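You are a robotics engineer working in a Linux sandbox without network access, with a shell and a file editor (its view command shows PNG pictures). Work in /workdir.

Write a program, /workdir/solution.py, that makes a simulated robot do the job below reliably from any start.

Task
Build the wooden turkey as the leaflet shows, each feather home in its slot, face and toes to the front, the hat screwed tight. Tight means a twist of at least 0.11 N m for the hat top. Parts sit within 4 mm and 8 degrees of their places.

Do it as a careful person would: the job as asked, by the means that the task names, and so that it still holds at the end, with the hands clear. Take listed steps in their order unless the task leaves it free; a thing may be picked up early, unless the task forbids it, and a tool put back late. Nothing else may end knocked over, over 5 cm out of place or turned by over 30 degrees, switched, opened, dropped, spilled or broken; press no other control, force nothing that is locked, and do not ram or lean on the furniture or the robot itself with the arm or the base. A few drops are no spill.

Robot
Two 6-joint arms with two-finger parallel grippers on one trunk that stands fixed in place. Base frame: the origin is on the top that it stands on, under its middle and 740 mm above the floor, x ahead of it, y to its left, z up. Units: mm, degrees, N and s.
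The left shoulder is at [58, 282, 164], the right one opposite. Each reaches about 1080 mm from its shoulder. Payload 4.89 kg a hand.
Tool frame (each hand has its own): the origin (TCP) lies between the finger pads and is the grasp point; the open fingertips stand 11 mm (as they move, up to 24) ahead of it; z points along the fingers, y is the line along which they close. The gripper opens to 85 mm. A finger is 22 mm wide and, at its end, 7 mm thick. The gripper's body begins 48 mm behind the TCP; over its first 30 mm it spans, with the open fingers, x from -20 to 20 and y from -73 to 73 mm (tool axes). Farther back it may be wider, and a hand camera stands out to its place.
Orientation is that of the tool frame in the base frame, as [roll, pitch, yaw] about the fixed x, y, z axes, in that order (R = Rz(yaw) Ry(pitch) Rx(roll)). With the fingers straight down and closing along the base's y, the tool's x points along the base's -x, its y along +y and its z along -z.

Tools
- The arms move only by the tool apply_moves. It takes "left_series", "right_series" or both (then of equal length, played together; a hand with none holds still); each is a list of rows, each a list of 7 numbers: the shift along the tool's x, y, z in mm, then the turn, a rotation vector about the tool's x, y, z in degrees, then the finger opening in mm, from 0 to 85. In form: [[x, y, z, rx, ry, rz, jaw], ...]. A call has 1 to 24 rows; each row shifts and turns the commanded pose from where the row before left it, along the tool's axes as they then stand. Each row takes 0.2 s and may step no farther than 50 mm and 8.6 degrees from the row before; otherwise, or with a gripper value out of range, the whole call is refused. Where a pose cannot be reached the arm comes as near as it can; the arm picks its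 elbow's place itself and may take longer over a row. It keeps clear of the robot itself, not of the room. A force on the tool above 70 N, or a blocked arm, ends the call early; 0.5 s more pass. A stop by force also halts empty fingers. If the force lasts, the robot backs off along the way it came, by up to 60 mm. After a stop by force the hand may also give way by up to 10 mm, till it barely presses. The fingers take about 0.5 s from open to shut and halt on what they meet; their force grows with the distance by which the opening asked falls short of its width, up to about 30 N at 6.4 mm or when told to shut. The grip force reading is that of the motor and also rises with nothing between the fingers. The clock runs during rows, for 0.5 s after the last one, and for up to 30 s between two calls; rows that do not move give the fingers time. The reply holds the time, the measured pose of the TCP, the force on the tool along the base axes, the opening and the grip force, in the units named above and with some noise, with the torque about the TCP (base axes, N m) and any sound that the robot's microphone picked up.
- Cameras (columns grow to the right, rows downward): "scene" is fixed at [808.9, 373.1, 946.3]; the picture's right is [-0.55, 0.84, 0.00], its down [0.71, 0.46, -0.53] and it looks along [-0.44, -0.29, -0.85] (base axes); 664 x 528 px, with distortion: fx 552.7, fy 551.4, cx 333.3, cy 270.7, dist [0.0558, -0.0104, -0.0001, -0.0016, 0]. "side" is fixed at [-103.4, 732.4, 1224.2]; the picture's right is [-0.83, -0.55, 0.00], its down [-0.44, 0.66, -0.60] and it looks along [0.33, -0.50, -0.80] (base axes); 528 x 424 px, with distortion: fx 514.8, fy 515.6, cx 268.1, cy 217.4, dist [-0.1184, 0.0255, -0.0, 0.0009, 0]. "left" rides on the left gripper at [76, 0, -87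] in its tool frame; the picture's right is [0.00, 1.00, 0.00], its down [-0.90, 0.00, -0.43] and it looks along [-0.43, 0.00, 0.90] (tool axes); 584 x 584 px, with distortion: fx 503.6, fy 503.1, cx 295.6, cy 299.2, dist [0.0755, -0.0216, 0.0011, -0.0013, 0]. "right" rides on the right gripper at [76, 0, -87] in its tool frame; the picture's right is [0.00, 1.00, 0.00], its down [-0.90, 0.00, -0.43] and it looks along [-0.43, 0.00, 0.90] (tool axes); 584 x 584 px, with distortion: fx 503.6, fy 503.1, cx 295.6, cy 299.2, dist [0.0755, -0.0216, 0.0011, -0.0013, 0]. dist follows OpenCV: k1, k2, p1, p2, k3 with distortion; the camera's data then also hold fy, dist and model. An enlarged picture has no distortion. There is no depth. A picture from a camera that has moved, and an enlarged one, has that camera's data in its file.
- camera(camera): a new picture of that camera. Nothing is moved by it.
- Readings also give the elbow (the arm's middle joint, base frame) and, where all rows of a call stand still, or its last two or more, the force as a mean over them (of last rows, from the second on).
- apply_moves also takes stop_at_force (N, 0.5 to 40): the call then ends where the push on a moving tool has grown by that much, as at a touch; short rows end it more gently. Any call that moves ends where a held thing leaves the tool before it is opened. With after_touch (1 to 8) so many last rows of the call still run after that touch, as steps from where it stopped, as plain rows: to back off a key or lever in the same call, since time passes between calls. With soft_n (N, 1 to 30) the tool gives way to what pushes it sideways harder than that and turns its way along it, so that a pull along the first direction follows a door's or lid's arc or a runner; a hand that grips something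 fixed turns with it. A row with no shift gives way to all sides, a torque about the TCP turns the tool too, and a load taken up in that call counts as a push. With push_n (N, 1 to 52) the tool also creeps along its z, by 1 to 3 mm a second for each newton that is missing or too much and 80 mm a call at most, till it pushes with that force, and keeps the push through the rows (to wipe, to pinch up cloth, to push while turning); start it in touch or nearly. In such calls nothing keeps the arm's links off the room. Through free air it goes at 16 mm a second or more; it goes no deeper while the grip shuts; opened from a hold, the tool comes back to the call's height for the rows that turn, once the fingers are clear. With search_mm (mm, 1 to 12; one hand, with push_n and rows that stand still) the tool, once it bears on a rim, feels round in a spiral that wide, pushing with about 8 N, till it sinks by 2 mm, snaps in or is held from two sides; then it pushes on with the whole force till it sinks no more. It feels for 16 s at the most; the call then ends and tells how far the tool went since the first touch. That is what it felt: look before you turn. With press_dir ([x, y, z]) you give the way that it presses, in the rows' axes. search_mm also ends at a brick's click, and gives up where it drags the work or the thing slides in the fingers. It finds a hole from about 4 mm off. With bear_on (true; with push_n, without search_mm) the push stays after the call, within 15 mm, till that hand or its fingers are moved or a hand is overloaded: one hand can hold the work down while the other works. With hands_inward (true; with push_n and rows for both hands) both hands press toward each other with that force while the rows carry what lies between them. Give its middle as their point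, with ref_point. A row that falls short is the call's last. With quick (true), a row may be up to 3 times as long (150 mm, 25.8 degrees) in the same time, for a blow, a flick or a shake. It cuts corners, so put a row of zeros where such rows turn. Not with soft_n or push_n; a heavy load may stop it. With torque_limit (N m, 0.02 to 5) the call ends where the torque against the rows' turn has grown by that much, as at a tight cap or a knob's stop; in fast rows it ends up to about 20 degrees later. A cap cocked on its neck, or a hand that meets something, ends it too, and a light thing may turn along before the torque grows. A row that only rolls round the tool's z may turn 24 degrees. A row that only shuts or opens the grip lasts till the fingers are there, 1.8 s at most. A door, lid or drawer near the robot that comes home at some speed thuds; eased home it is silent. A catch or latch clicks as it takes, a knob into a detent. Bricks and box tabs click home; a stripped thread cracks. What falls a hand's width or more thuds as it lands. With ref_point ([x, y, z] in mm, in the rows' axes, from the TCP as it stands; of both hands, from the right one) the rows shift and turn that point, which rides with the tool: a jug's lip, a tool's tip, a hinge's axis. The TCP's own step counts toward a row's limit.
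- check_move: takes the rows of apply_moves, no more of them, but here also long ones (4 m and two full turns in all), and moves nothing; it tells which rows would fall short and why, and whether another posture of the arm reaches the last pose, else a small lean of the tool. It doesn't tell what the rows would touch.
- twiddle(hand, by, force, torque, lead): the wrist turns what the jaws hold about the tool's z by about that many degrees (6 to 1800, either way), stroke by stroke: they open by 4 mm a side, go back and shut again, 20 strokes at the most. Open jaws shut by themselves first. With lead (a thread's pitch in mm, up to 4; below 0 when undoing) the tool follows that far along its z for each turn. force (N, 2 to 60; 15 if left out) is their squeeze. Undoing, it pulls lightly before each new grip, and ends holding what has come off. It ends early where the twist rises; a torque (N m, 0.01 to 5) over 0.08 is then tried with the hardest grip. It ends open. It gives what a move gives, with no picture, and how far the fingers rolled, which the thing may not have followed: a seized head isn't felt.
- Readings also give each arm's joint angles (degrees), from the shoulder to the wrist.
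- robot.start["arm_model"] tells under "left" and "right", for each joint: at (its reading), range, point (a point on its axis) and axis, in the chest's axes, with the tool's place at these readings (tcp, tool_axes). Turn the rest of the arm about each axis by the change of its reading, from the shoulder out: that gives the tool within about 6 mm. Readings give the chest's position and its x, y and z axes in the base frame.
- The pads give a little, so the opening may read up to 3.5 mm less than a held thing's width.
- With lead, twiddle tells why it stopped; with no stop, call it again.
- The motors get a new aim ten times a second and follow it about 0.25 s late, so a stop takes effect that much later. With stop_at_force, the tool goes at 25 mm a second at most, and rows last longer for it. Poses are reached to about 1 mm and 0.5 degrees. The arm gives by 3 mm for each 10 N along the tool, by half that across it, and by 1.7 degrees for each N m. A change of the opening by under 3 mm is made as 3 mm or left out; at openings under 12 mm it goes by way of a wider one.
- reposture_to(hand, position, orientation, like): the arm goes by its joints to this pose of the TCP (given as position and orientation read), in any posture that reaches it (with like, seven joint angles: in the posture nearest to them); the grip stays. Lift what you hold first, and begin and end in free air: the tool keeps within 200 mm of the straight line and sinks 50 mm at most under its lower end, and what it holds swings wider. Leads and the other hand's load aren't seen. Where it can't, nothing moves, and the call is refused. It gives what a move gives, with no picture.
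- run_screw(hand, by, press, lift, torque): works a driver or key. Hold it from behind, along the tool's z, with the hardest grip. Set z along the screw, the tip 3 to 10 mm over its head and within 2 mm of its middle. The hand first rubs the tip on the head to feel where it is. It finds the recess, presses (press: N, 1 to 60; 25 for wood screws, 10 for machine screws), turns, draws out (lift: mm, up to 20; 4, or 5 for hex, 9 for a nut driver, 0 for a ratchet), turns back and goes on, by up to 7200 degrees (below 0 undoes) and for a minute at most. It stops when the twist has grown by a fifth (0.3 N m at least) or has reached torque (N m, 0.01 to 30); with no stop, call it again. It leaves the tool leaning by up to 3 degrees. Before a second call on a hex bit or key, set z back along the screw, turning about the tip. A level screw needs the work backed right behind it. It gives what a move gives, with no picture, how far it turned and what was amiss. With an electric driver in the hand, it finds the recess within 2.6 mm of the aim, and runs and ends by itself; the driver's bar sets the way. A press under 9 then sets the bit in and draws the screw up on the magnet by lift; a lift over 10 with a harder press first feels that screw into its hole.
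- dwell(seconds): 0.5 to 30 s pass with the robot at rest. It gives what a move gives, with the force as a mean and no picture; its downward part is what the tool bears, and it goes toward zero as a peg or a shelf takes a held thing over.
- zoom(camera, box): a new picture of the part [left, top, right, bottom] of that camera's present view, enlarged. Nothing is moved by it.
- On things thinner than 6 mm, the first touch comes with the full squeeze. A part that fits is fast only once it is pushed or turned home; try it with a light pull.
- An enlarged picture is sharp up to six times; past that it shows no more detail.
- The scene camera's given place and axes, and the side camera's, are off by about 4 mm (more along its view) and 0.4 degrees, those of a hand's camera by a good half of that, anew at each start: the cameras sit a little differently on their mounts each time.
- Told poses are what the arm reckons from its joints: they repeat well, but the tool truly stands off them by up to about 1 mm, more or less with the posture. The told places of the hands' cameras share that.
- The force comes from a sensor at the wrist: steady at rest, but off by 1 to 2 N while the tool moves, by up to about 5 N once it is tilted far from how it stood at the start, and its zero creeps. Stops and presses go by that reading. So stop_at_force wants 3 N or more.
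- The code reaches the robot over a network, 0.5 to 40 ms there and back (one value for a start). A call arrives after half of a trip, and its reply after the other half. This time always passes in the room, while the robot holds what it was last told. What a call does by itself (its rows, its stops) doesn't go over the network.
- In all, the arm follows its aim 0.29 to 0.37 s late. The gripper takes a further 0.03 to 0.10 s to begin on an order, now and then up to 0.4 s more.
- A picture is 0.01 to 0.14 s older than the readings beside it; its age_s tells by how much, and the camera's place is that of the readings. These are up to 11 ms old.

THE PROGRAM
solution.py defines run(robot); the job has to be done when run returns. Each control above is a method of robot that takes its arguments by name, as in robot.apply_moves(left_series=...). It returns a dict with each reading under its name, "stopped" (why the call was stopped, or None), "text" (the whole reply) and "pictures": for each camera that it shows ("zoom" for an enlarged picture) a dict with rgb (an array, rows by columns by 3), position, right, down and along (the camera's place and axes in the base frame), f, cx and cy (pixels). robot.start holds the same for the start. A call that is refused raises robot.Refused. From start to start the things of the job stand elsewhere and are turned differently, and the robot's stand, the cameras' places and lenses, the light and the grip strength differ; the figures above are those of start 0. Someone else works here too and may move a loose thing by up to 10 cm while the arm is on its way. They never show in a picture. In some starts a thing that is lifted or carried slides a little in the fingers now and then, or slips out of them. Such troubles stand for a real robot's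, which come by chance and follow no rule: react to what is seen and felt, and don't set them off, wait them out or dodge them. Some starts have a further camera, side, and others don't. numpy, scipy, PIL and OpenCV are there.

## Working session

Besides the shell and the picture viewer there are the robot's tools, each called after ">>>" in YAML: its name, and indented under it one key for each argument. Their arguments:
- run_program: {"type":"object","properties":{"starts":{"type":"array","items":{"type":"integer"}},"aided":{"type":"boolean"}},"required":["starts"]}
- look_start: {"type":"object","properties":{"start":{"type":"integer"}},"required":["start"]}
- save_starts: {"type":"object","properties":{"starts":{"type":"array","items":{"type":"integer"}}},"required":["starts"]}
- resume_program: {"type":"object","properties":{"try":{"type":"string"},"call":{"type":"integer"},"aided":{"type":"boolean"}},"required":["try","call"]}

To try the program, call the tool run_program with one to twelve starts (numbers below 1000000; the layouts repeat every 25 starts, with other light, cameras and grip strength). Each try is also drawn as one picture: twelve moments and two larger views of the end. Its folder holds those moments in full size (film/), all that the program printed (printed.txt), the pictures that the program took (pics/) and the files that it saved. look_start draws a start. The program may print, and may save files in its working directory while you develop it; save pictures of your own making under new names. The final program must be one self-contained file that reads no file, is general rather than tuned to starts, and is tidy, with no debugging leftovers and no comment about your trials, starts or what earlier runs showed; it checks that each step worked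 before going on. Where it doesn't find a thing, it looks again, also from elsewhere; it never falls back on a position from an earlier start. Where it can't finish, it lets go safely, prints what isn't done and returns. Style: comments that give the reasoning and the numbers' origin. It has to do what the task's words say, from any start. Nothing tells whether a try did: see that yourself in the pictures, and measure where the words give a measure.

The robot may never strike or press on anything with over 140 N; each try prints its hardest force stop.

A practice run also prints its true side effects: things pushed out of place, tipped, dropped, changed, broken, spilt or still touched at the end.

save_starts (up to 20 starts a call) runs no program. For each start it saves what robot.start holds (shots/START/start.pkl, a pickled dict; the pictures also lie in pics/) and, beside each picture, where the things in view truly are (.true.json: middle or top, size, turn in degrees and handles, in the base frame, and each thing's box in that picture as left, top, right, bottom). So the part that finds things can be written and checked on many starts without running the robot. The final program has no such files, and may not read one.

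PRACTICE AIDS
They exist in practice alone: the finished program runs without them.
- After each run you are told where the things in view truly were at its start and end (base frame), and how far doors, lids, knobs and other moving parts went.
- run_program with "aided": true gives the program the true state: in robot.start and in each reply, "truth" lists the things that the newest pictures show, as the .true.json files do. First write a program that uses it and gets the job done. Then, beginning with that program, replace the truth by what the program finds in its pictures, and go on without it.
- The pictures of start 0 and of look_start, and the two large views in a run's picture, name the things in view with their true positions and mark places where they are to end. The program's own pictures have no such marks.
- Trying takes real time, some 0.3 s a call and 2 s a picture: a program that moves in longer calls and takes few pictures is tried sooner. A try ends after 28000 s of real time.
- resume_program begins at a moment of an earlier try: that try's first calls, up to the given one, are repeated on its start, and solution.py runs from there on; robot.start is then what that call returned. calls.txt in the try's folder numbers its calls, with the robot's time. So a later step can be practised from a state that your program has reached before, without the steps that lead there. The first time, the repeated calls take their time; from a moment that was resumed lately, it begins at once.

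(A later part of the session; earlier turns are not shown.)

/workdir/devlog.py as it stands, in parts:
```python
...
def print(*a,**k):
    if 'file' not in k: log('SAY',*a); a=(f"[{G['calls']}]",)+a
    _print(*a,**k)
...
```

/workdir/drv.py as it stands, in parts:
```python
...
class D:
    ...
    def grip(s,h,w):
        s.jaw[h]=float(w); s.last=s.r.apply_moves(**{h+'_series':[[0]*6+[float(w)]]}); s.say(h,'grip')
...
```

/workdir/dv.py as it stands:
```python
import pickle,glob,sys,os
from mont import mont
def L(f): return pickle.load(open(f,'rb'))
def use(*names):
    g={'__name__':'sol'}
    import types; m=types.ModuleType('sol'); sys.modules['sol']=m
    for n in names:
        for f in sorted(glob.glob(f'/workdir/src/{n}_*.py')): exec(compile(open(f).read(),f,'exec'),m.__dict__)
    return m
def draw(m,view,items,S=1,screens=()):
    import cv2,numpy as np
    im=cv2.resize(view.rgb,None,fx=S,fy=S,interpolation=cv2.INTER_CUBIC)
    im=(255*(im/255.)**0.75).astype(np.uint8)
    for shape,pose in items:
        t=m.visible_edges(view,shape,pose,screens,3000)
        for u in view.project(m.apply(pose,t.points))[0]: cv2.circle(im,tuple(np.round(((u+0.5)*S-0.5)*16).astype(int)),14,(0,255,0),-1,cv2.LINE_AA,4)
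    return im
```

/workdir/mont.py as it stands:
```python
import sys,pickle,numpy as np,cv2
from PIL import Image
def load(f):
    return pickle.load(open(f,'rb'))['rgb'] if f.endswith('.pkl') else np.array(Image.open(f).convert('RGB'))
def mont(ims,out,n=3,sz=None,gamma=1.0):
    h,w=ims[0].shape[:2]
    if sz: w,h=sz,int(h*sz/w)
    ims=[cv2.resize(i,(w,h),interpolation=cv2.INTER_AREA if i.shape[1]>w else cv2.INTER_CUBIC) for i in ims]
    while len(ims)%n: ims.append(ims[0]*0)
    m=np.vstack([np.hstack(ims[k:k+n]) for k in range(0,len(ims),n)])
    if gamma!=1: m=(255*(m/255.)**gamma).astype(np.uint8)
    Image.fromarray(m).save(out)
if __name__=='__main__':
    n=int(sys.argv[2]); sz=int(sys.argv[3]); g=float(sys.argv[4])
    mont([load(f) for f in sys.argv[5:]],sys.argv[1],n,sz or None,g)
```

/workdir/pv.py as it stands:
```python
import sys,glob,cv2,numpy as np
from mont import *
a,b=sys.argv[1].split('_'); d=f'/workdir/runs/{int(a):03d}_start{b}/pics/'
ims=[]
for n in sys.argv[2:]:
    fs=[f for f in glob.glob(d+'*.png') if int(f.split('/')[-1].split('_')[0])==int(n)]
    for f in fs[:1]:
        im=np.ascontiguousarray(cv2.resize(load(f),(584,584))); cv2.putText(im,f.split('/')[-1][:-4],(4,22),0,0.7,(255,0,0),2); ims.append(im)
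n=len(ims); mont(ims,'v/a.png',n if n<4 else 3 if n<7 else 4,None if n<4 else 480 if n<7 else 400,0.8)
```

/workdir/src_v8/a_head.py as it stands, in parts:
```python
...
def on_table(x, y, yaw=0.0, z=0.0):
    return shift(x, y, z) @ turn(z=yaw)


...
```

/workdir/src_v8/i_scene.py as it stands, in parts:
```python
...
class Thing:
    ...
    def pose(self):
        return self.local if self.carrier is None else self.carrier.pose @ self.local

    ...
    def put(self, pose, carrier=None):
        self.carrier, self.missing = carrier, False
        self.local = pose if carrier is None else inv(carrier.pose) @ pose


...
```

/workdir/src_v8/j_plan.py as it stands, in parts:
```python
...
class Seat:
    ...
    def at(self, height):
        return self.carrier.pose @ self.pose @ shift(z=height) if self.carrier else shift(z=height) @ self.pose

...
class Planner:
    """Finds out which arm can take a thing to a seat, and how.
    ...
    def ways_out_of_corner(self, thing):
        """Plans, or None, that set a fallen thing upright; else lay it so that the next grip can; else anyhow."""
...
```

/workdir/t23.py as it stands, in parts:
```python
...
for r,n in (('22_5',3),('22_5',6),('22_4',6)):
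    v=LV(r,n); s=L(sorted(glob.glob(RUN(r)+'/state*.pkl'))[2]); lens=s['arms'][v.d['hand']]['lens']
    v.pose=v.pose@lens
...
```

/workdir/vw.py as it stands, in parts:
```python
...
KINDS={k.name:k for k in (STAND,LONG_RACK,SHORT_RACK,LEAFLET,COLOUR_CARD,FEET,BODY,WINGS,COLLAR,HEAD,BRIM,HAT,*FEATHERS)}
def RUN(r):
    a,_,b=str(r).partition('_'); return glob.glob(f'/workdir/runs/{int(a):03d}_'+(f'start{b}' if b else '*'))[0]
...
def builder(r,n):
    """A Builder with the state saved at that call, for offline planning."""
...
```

View /workdir/v/a.png

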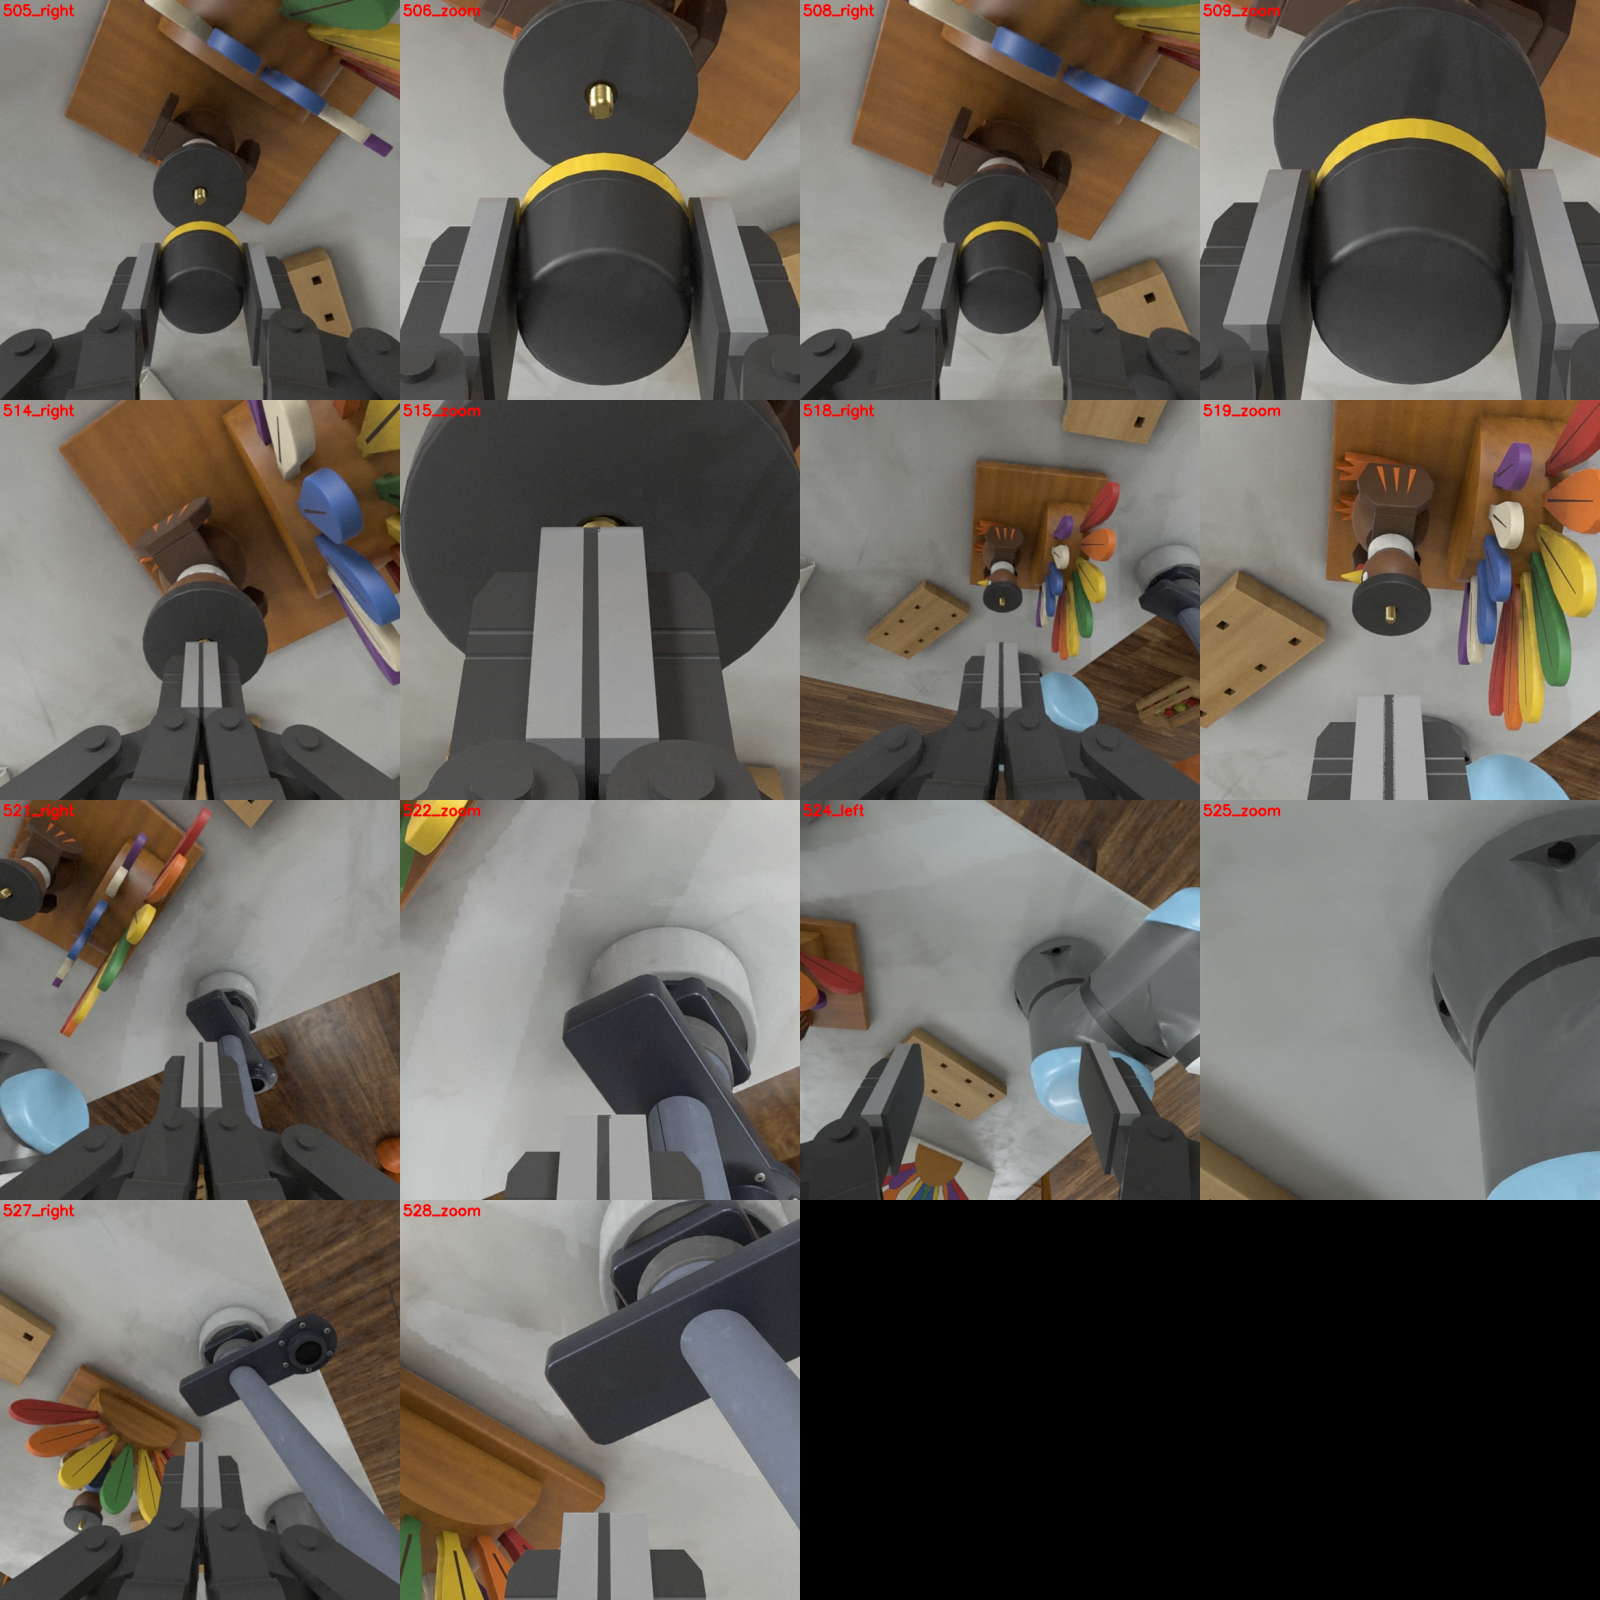

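```bash
cd /workdir && python3 pv.py 58_45 552 556 560 567 570 573 578 584 587 594 597 600 605 611 614 621
```

```text
(no output)
```

View /workdir/v/a.png

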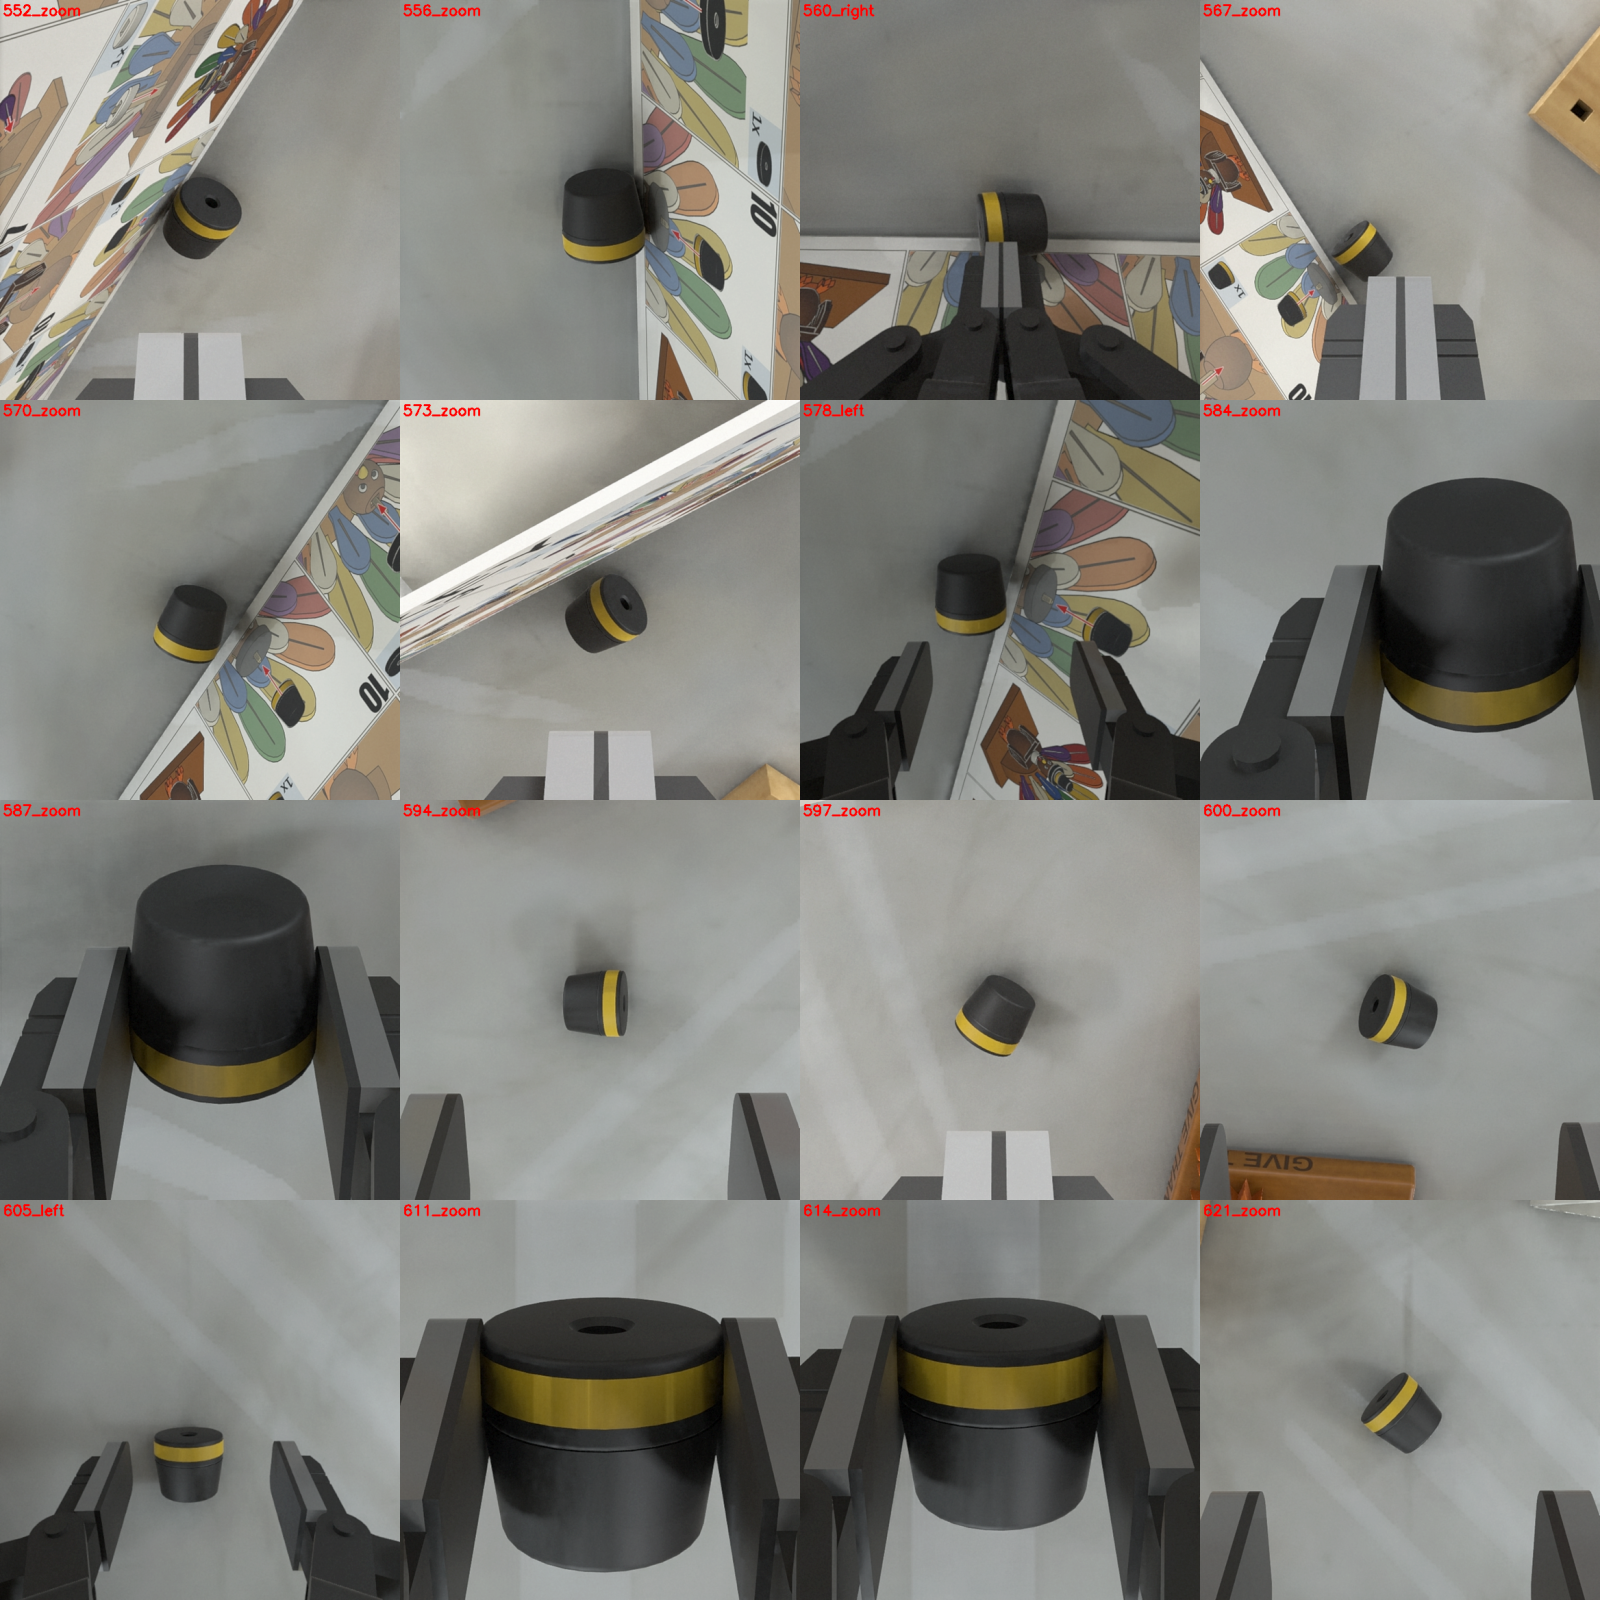

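```bash
cd /workdir && cat src/d_things.py
```

```text
# ---------------------------------------------------------------- the kit
# All sizes were measured in enlarged pictures of the parts.

BASE_TOP, HUB_RADIUS, POST_Y, SHOULDER_TOP, STUD_TOP = 20.0, 70.0, -43.0, 142.0, 163.0
BACK_ROW, FRONT_ROW = 63.0, 27.0
QUILL, SLOT_DEPTH = 31.0, 22.0
RACK_TOP, RACK_FLOOR = 25.0, 7.0
HOLE = 10.8  # the square holes; the post is 10 mm wide
WATTLE = np.array([3.7, -21.5, 7.0])  # its middle, in the head's frame
STAND_RIM = [(x, y, BASE_TOP / 2) for x, y in ((-110, -90), (110, -90), (110, 90), (-110, 90), (-110, -90))]


def slot_pose(row, angle):
    """A slot's mouth in the stand's frame (x across, y to the back); its z points out of it."""
    return shift(0, row, BASE_TOP) @ turn(y=angle) @ shift(z=HUB_RADIUS)


def stand_shape():
    base = np.vstack([block((-110, 110), (-90, 90), (1.5, BASE_TOP - 1.5)),
                      block((-108.5, 108.5), (-88.5, 88.5), (0, BASE_TOP))])
    arc = [slot_pose(0, angle)[[0, 2], 3] for angle in range(-90, 91, 5)]
    post = block((-5, 5), (POST_Y - 5, POST_Y + 5), (BASE_TOP, SHOULDER_TOP))
    stud = lathed([(2.9, SHOULDER_TOP), (2.9, STUD_TOP - 1), (1.9, STUD_TOP)], 12) + [0, POST_Y, 0]
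    slots = [opening(slot_pose(row, angle) @ shift(z=-0.1), 10.4, 8.4)
             for row, last in ((BACK_ROW, 54), (FRONT_ROW, 45)) for angle in range(-last, last + 1, 18)]
    return Shape([base, slab(arc, 1, (13, 77)), post, stud], slots, pitch=3.0)


def feather_shape(length, width):
    """Its origin is the quill's tip, z runs up the feather and y through it."""
    blade = [(5 + (width / 2 - 5) * wide if wide > 0 else 2, QUILL + (length - QUILL) * up)
             for up, wide in ((0.16, 0.32), (0.4, 0.71), (0.55, 0.91), (0.71, 1), (0.81, 0.96),
                              (0.9, 0.68), (0.97, 0.27), (1, 0))]
    quill = [(3.5, 0), (5, 1.5), (5, QUILL)]
    return Shape([slab(mirrored(half), 1, (-4, 4)) for half in (blade + quill[2:], quill)])


def rack_shape(length, places):
    holes = [opening(shift(x, y, RACK_TOP), 11, 9) for x, y in places]
    return Shape([block((-length / 2, length / 2), (-52, 52), (0, RACK_TOP))], holes, pitch=3.0)


def square_holes(height, under=0.0):
    return [opening(shift(z=height), HOLE, HOLE), opening(shift(z=under) @ turn(x=180), HOLE, HOLE)]


# The parts for the post have their origin on the hole's axis in their lowest face, and
# their front toward -y, as they sit on the stand.

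def feet_shape():
    pieces = [mirrored([(20, 16), (27, -12), (27.3, -16)])]
    for side in (-1, 1):
        pieces += [[(side * x, y) for x, y in piece] for piece in (
            [(12, -16), (27.3, -16), (28.3, -28), (10.5, -29)], [(23, -28), (28.3, -28), (28.8, -36.5)],
            [(16, -28.7), (23, -28.3), (20, -42.5)], [(10.5, -29), (16, -28.7), (9.2, -39.5)])]
    return Shape([slab(piece, 2, (0, 10)) for piece in pieces], square_holes(10), pitch=1.5)


def wings_shape():
    outline = mirrored([(14, 48), (24, 36), (27, 20), (20, 0)])
    plates = [slab(outline, 0, (side * 31, side * 39)) for side in (-1, 1)]
    return Shape([block((-31, 31), (-14, 14), (40, 48))] + plates, square_holes(48, 40))


def head_shape():
    beak = apply(shift(0, -18, 17) @ turn(x=90), lathed([(5.7, 0), (0.6, 15)], 8))
    eyes = [apply(shift(side * 7.7, -18, 26) @ turn(x=90), lathed([(4.4, -0.5), (4.4, 1.5), (2.5, 3.3)], 8))
            for side in (-1, 1)]
    wattle = lathed([(1, -6), (2.5, -3.5), (3, 0), (2.5, 3.5), (1, 6)], 8) + WATTLE
    return Shape([lathed(barrel(21, 12, 36)), beak, wattle] + eyes, square_holes(36), pitch=1.5)


def on_card(spots):
    """Points of a card's print (to the right of its middle, up from its foot); it leans by 30."""
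    return np.array([(up / 2, -right, 2 + 0.866 * up) for right, up in spots])


def card_shape(width, height):
    face = on_card([(right, up) for right in (-width / 2, width / 2) for up in (0, height)])
    return Shape([np.vstack([face, face + [2, 0, -1]])], pitch=6.0)


# Colours are logarithms relative to the grey table top: brightness, red over green and green
# over blue. They are means over many pictures, in which the table stands for white.
COLOURS = {
    "oak": (-0.68, 0.40, 0.54), "pine": (-0.50, 0.23, 0.37), "brown": (-0.79, 0.29, 0.20),
    "dark brown": (-0.90, 0.18, 0.11), "black": (-1.08, 0.01, -0.02), "white": (0.08, 0.03, 0.03),
    "table": (0, 0, 0), "hole": (-1.2, 0.03, 0.05), "beak": (-0.45, 0.16, 0.62), "feet": (-0.54, 0.65, 0.65),
    "paper": (0.12, 0.02, 0.03), "printed oak": (-1.0, 0.37, 0.31), "printed pine": (-0.25, 0.19, 0.22),
    "red": (-0.65, 0.90, 0.08), "orange": (-0.41, 0.62, 0.58), "yellow": (-0.30, 0.20, 1.03),
    "green": (-0.62, -0.42, 0.48), "purple": (-0.55, 0.35, -0.53), "cream": (0.08, 0.05, 0.12),
    "blue": (-0.57, -0.28, -0.47)}


@dataclass(eq=False)
class Kind:
    """What a thing looks like."""
    name: str
    shape: Shape
    patches: list  # (colour, points that show it); the first one leads the search
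    blob: tuple  # radii of a disc that this colour fills and of a ring that it leaves free
    period: int = 360  # it looks the same again after this turn about its z
    bulk: Shape = None  # the room that it takes, where that differs from its shape
    falls: tuple = (np.eye(4),)  # the turns in which it may come to lie on the table
    tells: tuple = ()  # further patches, which tell its ends apart once it has fallen

    @property
    def rests(self):
        corners = np.vstack(self.shape.corners)
        return [shift(z=-apply(fall, corners)[:, 2].min()) @ fall for fall in self.falls]

    @property
    def colour(self):
        return self.patches[0][0]


def plain_kind(name, shape, colour, blob, period=360, extra=()):
    return Kind(name, shape, [(colour, shape.inner_points())] + list(extra), blob, period)


def card_kind(name, width, height, patches, blob):
    shape = card_shape(width, height)
    margin = [(side * (width / 2 - 5), up) for side in (-1, 1) for up in range(15, height, 30)]
    foot = block((0, 0.62 * height), (-width / 2, width / 2), (0, 3))  # under its struts
    return Kind(name, shape, [(colour, on_card(spots)) for colour, spots in patches + [("paper", margin)]],
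                blob, bulk=Shape([np.vstack([shape.corners[0], foot])], pitch=50.0))


LONG_PLACES = [(x, -32) for x in (-84, -28, 28, 84)] + [(x, 32) for x in (-56, 0, 56)]
SHORT_PLACES = [(x, -32) for x in (-60, -12, 36)] + [(x, 32) for x in (-36, 12, 60)]
LONG_SHAPE, SHORT_SHAPE = feather_shape(135, 36), feather_shape(88, 28)

STAND = plain_kind("stand", stand_shape(), "oak", (75, 150))
LONG_RACK = plain_kind("long rack", rack_shape(212, LONG_PLACES), "pine", (50, 120))
SHORT_RACK = plain_kind("short rack", rack_shape(164, SHORT_PLACES), "pine", (50, 100), 180)
LEAFLET = card_kind("leaflet", 420, 305, [
    ("printed oak", [(right, up) for right in (126, 138, 172, 182) for up in (23, 35, 46)]),
    ("printed oak", [(-180, 203), (-150, 197), (-125, 207), (-140, 228), (20, 26), (60, 20), (80, 30)]),
    ("printed pine", [(-185, 105), (-120, 110), (-130, 122), (-90, 105), (20, 105)])], (16, 50))
COLOUR_CARD = card_kind("colour card", 300, 225, [
    ("oak", [(-45, 18), (45, 18), (0, 15), (0, 35), (0, 62), (-30, 48), (30, 48)]),
    ("red", [(-110, 98), (110, 98), (-97, 88), (97, 88)]), ("green", [(0, 145), (0, 165)]),
    ("yellow", [(-44, 152), (44, 152)]), ("blue", [(-15, 115), (15, 115)])], (20, 75))

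FEET = plain_kind("feet", feet_shape(), "feet", (20, 42))
BODY = plain_kind("body", Shape([lathed(barrel(29, 18, 56))], square_holes(56)), "brown", (23, 40), 90)
WINGS = plain_kind("wings", wings_shape(), "dark brown", (22, 55), 180)
COLLAR = Kind("collar", Shape([lathed([(14.4, 0), (16, 2), (16, 12), (14.4, 14)])], square_holes(14), 1.5),
              [("hole", ring(2, 14, 4)), ("white", ring(11, 14, 12))], (4, 11), 90)
HEAD = plain_kind("head", head_shape(), "brown", (16, 31),
                  extra=[("beak", np.array([(0, -24, 17), (0, -27, 17)]))])
BRIM = plain_kind("brim", Shape([lathed([(26, 0), (26, 8)])], [(ring(4.3, 8, 12), Z), (ring(4.3, 0, 12), -Z)]),
                  "black", (22, 33), 1)
HAT = Kind("hat", Shape([lathed([(16, 0), (16, 9.7), (13.6, 26.8), (12.6, 27.8)])], pitch=1.5),
           [("black", lathed([(9, 16), (9, 24), (3, 22)], 8))], (11, 25), 1)
ON_SIDE, ON_HEAD = turn(x=90), turn(x=180)
BODY.falls += (ON_SIDE,)
COLLAR.falls += (ON_SIDE,)
WINGS.falls += ON_HEAD, turn(y=90), turn(x=101), turn(x=130)  # the last two: on the plates' rims
HEAD.falls += ON_HEAD, *(ON_SIDE @ turn(z=roll) for roll in range(50, 311, 37))  # it rolls till its beak touches
HEAD.tells += (("red", WATTLE + np.outer([-3, 0], Z)),)
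HAT.falls += ON_HEAD, ON_SIDE
RACK_PLACES = {LONG_RACK: LONG_PLACES, SHORT_RACK: SHORT_PLACES}


def fan(size, shape, colours):
    # A feather has some 3 mm of play at its top, so the gripper may brush it.
    core = Shape([solid * [0.85, 0.1, 0.965] for solid in shape.corners], pitch=50.0)
    kinds = {colour: Kind(f"{size} {colour} feather", shape, [(colour, shape.inner_points())], (11, 42), 180,
                          core, (np.eye(4), ON_SIDE)) for colour in colours}
    return [kinds[colour] for colour in colours]


# Each rack's feathers from one end of their row to the other, as the colour card shows them.
FAN = {LONG_RACK: fan("long", LONG_SHAPE, ("red", "orange", "yellow", "green", "yellow", "orange", "red")),
       SHORT_RACK: fan("short", SHORT_SHAPE, ("purple", "cream", "blue", "blue", "cream", "purple"))}
FEATHERS = FAN[LONG_RACK] + FAN[SHORT_RACK]
```

```bash
cd /workdir && ls runs/057_start10/state*.pkl | tail -4; cat > up.py <<'E'
from vw import *
import time
n=sorted(int(f[-8:-4]) for f in glob.glob(RUN('57_10')+'/state*.pkl'))[-3]
for name in sys.argv[1:]:
  K=KINDS[name]
  for i,rest in enumerate(K.rests):
    if i==0: continue
    out=[]
    for yaw in (0,100,200,290):
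        B=builder('57_10',n); sc=B.scene
        t=next(t for t in sc.things if t.kind is K); t.built=None; t.put(on_table(470,20,yaw)@rest); t.fallen=True
        seq=''
        for k in range(4):
            P=Planner(sc,B.arms,0.7*k); plan=next(filter(None,P.ways_out_of_corner(t)),None)
            if plan is None: seq+='X'; break
            t.put(plan.seat.at(0),plan.seat.carrier); up=t.pose[2,2]>0.9
            seq+='U' if up else 'l'
            if up: seq+=f'({plan.grip.cost:.1f})'; break
        out.append(seq)
    print(name,i,out,flush=True)
E
python3 up.py hat collar body wings head
```

```text
runs/057_start10/state0587.pkl
runs/057_start10/state0607.pkl
runs/057_start10/state0654.pkl
runs/057_start10/state0658.pkl
hat 1 ['lU(2.6)', 'lU(2.6)', 'lU(2.6)', 'llll']
hat 2 ['U(2.6)', 'lU(2.6)', 'lU(2.6)', 'lU(2.6)']
collar 1 ['llll', 'llll', 'llll', 'llll']
body 1 ['U(2.3)', 'U(2.6)', 'U(2.3)', 'lU(2.3)']
Still running in the background as job /tmp/bash_jobs.1000/cad50fc80c47 (pid 5847).
```

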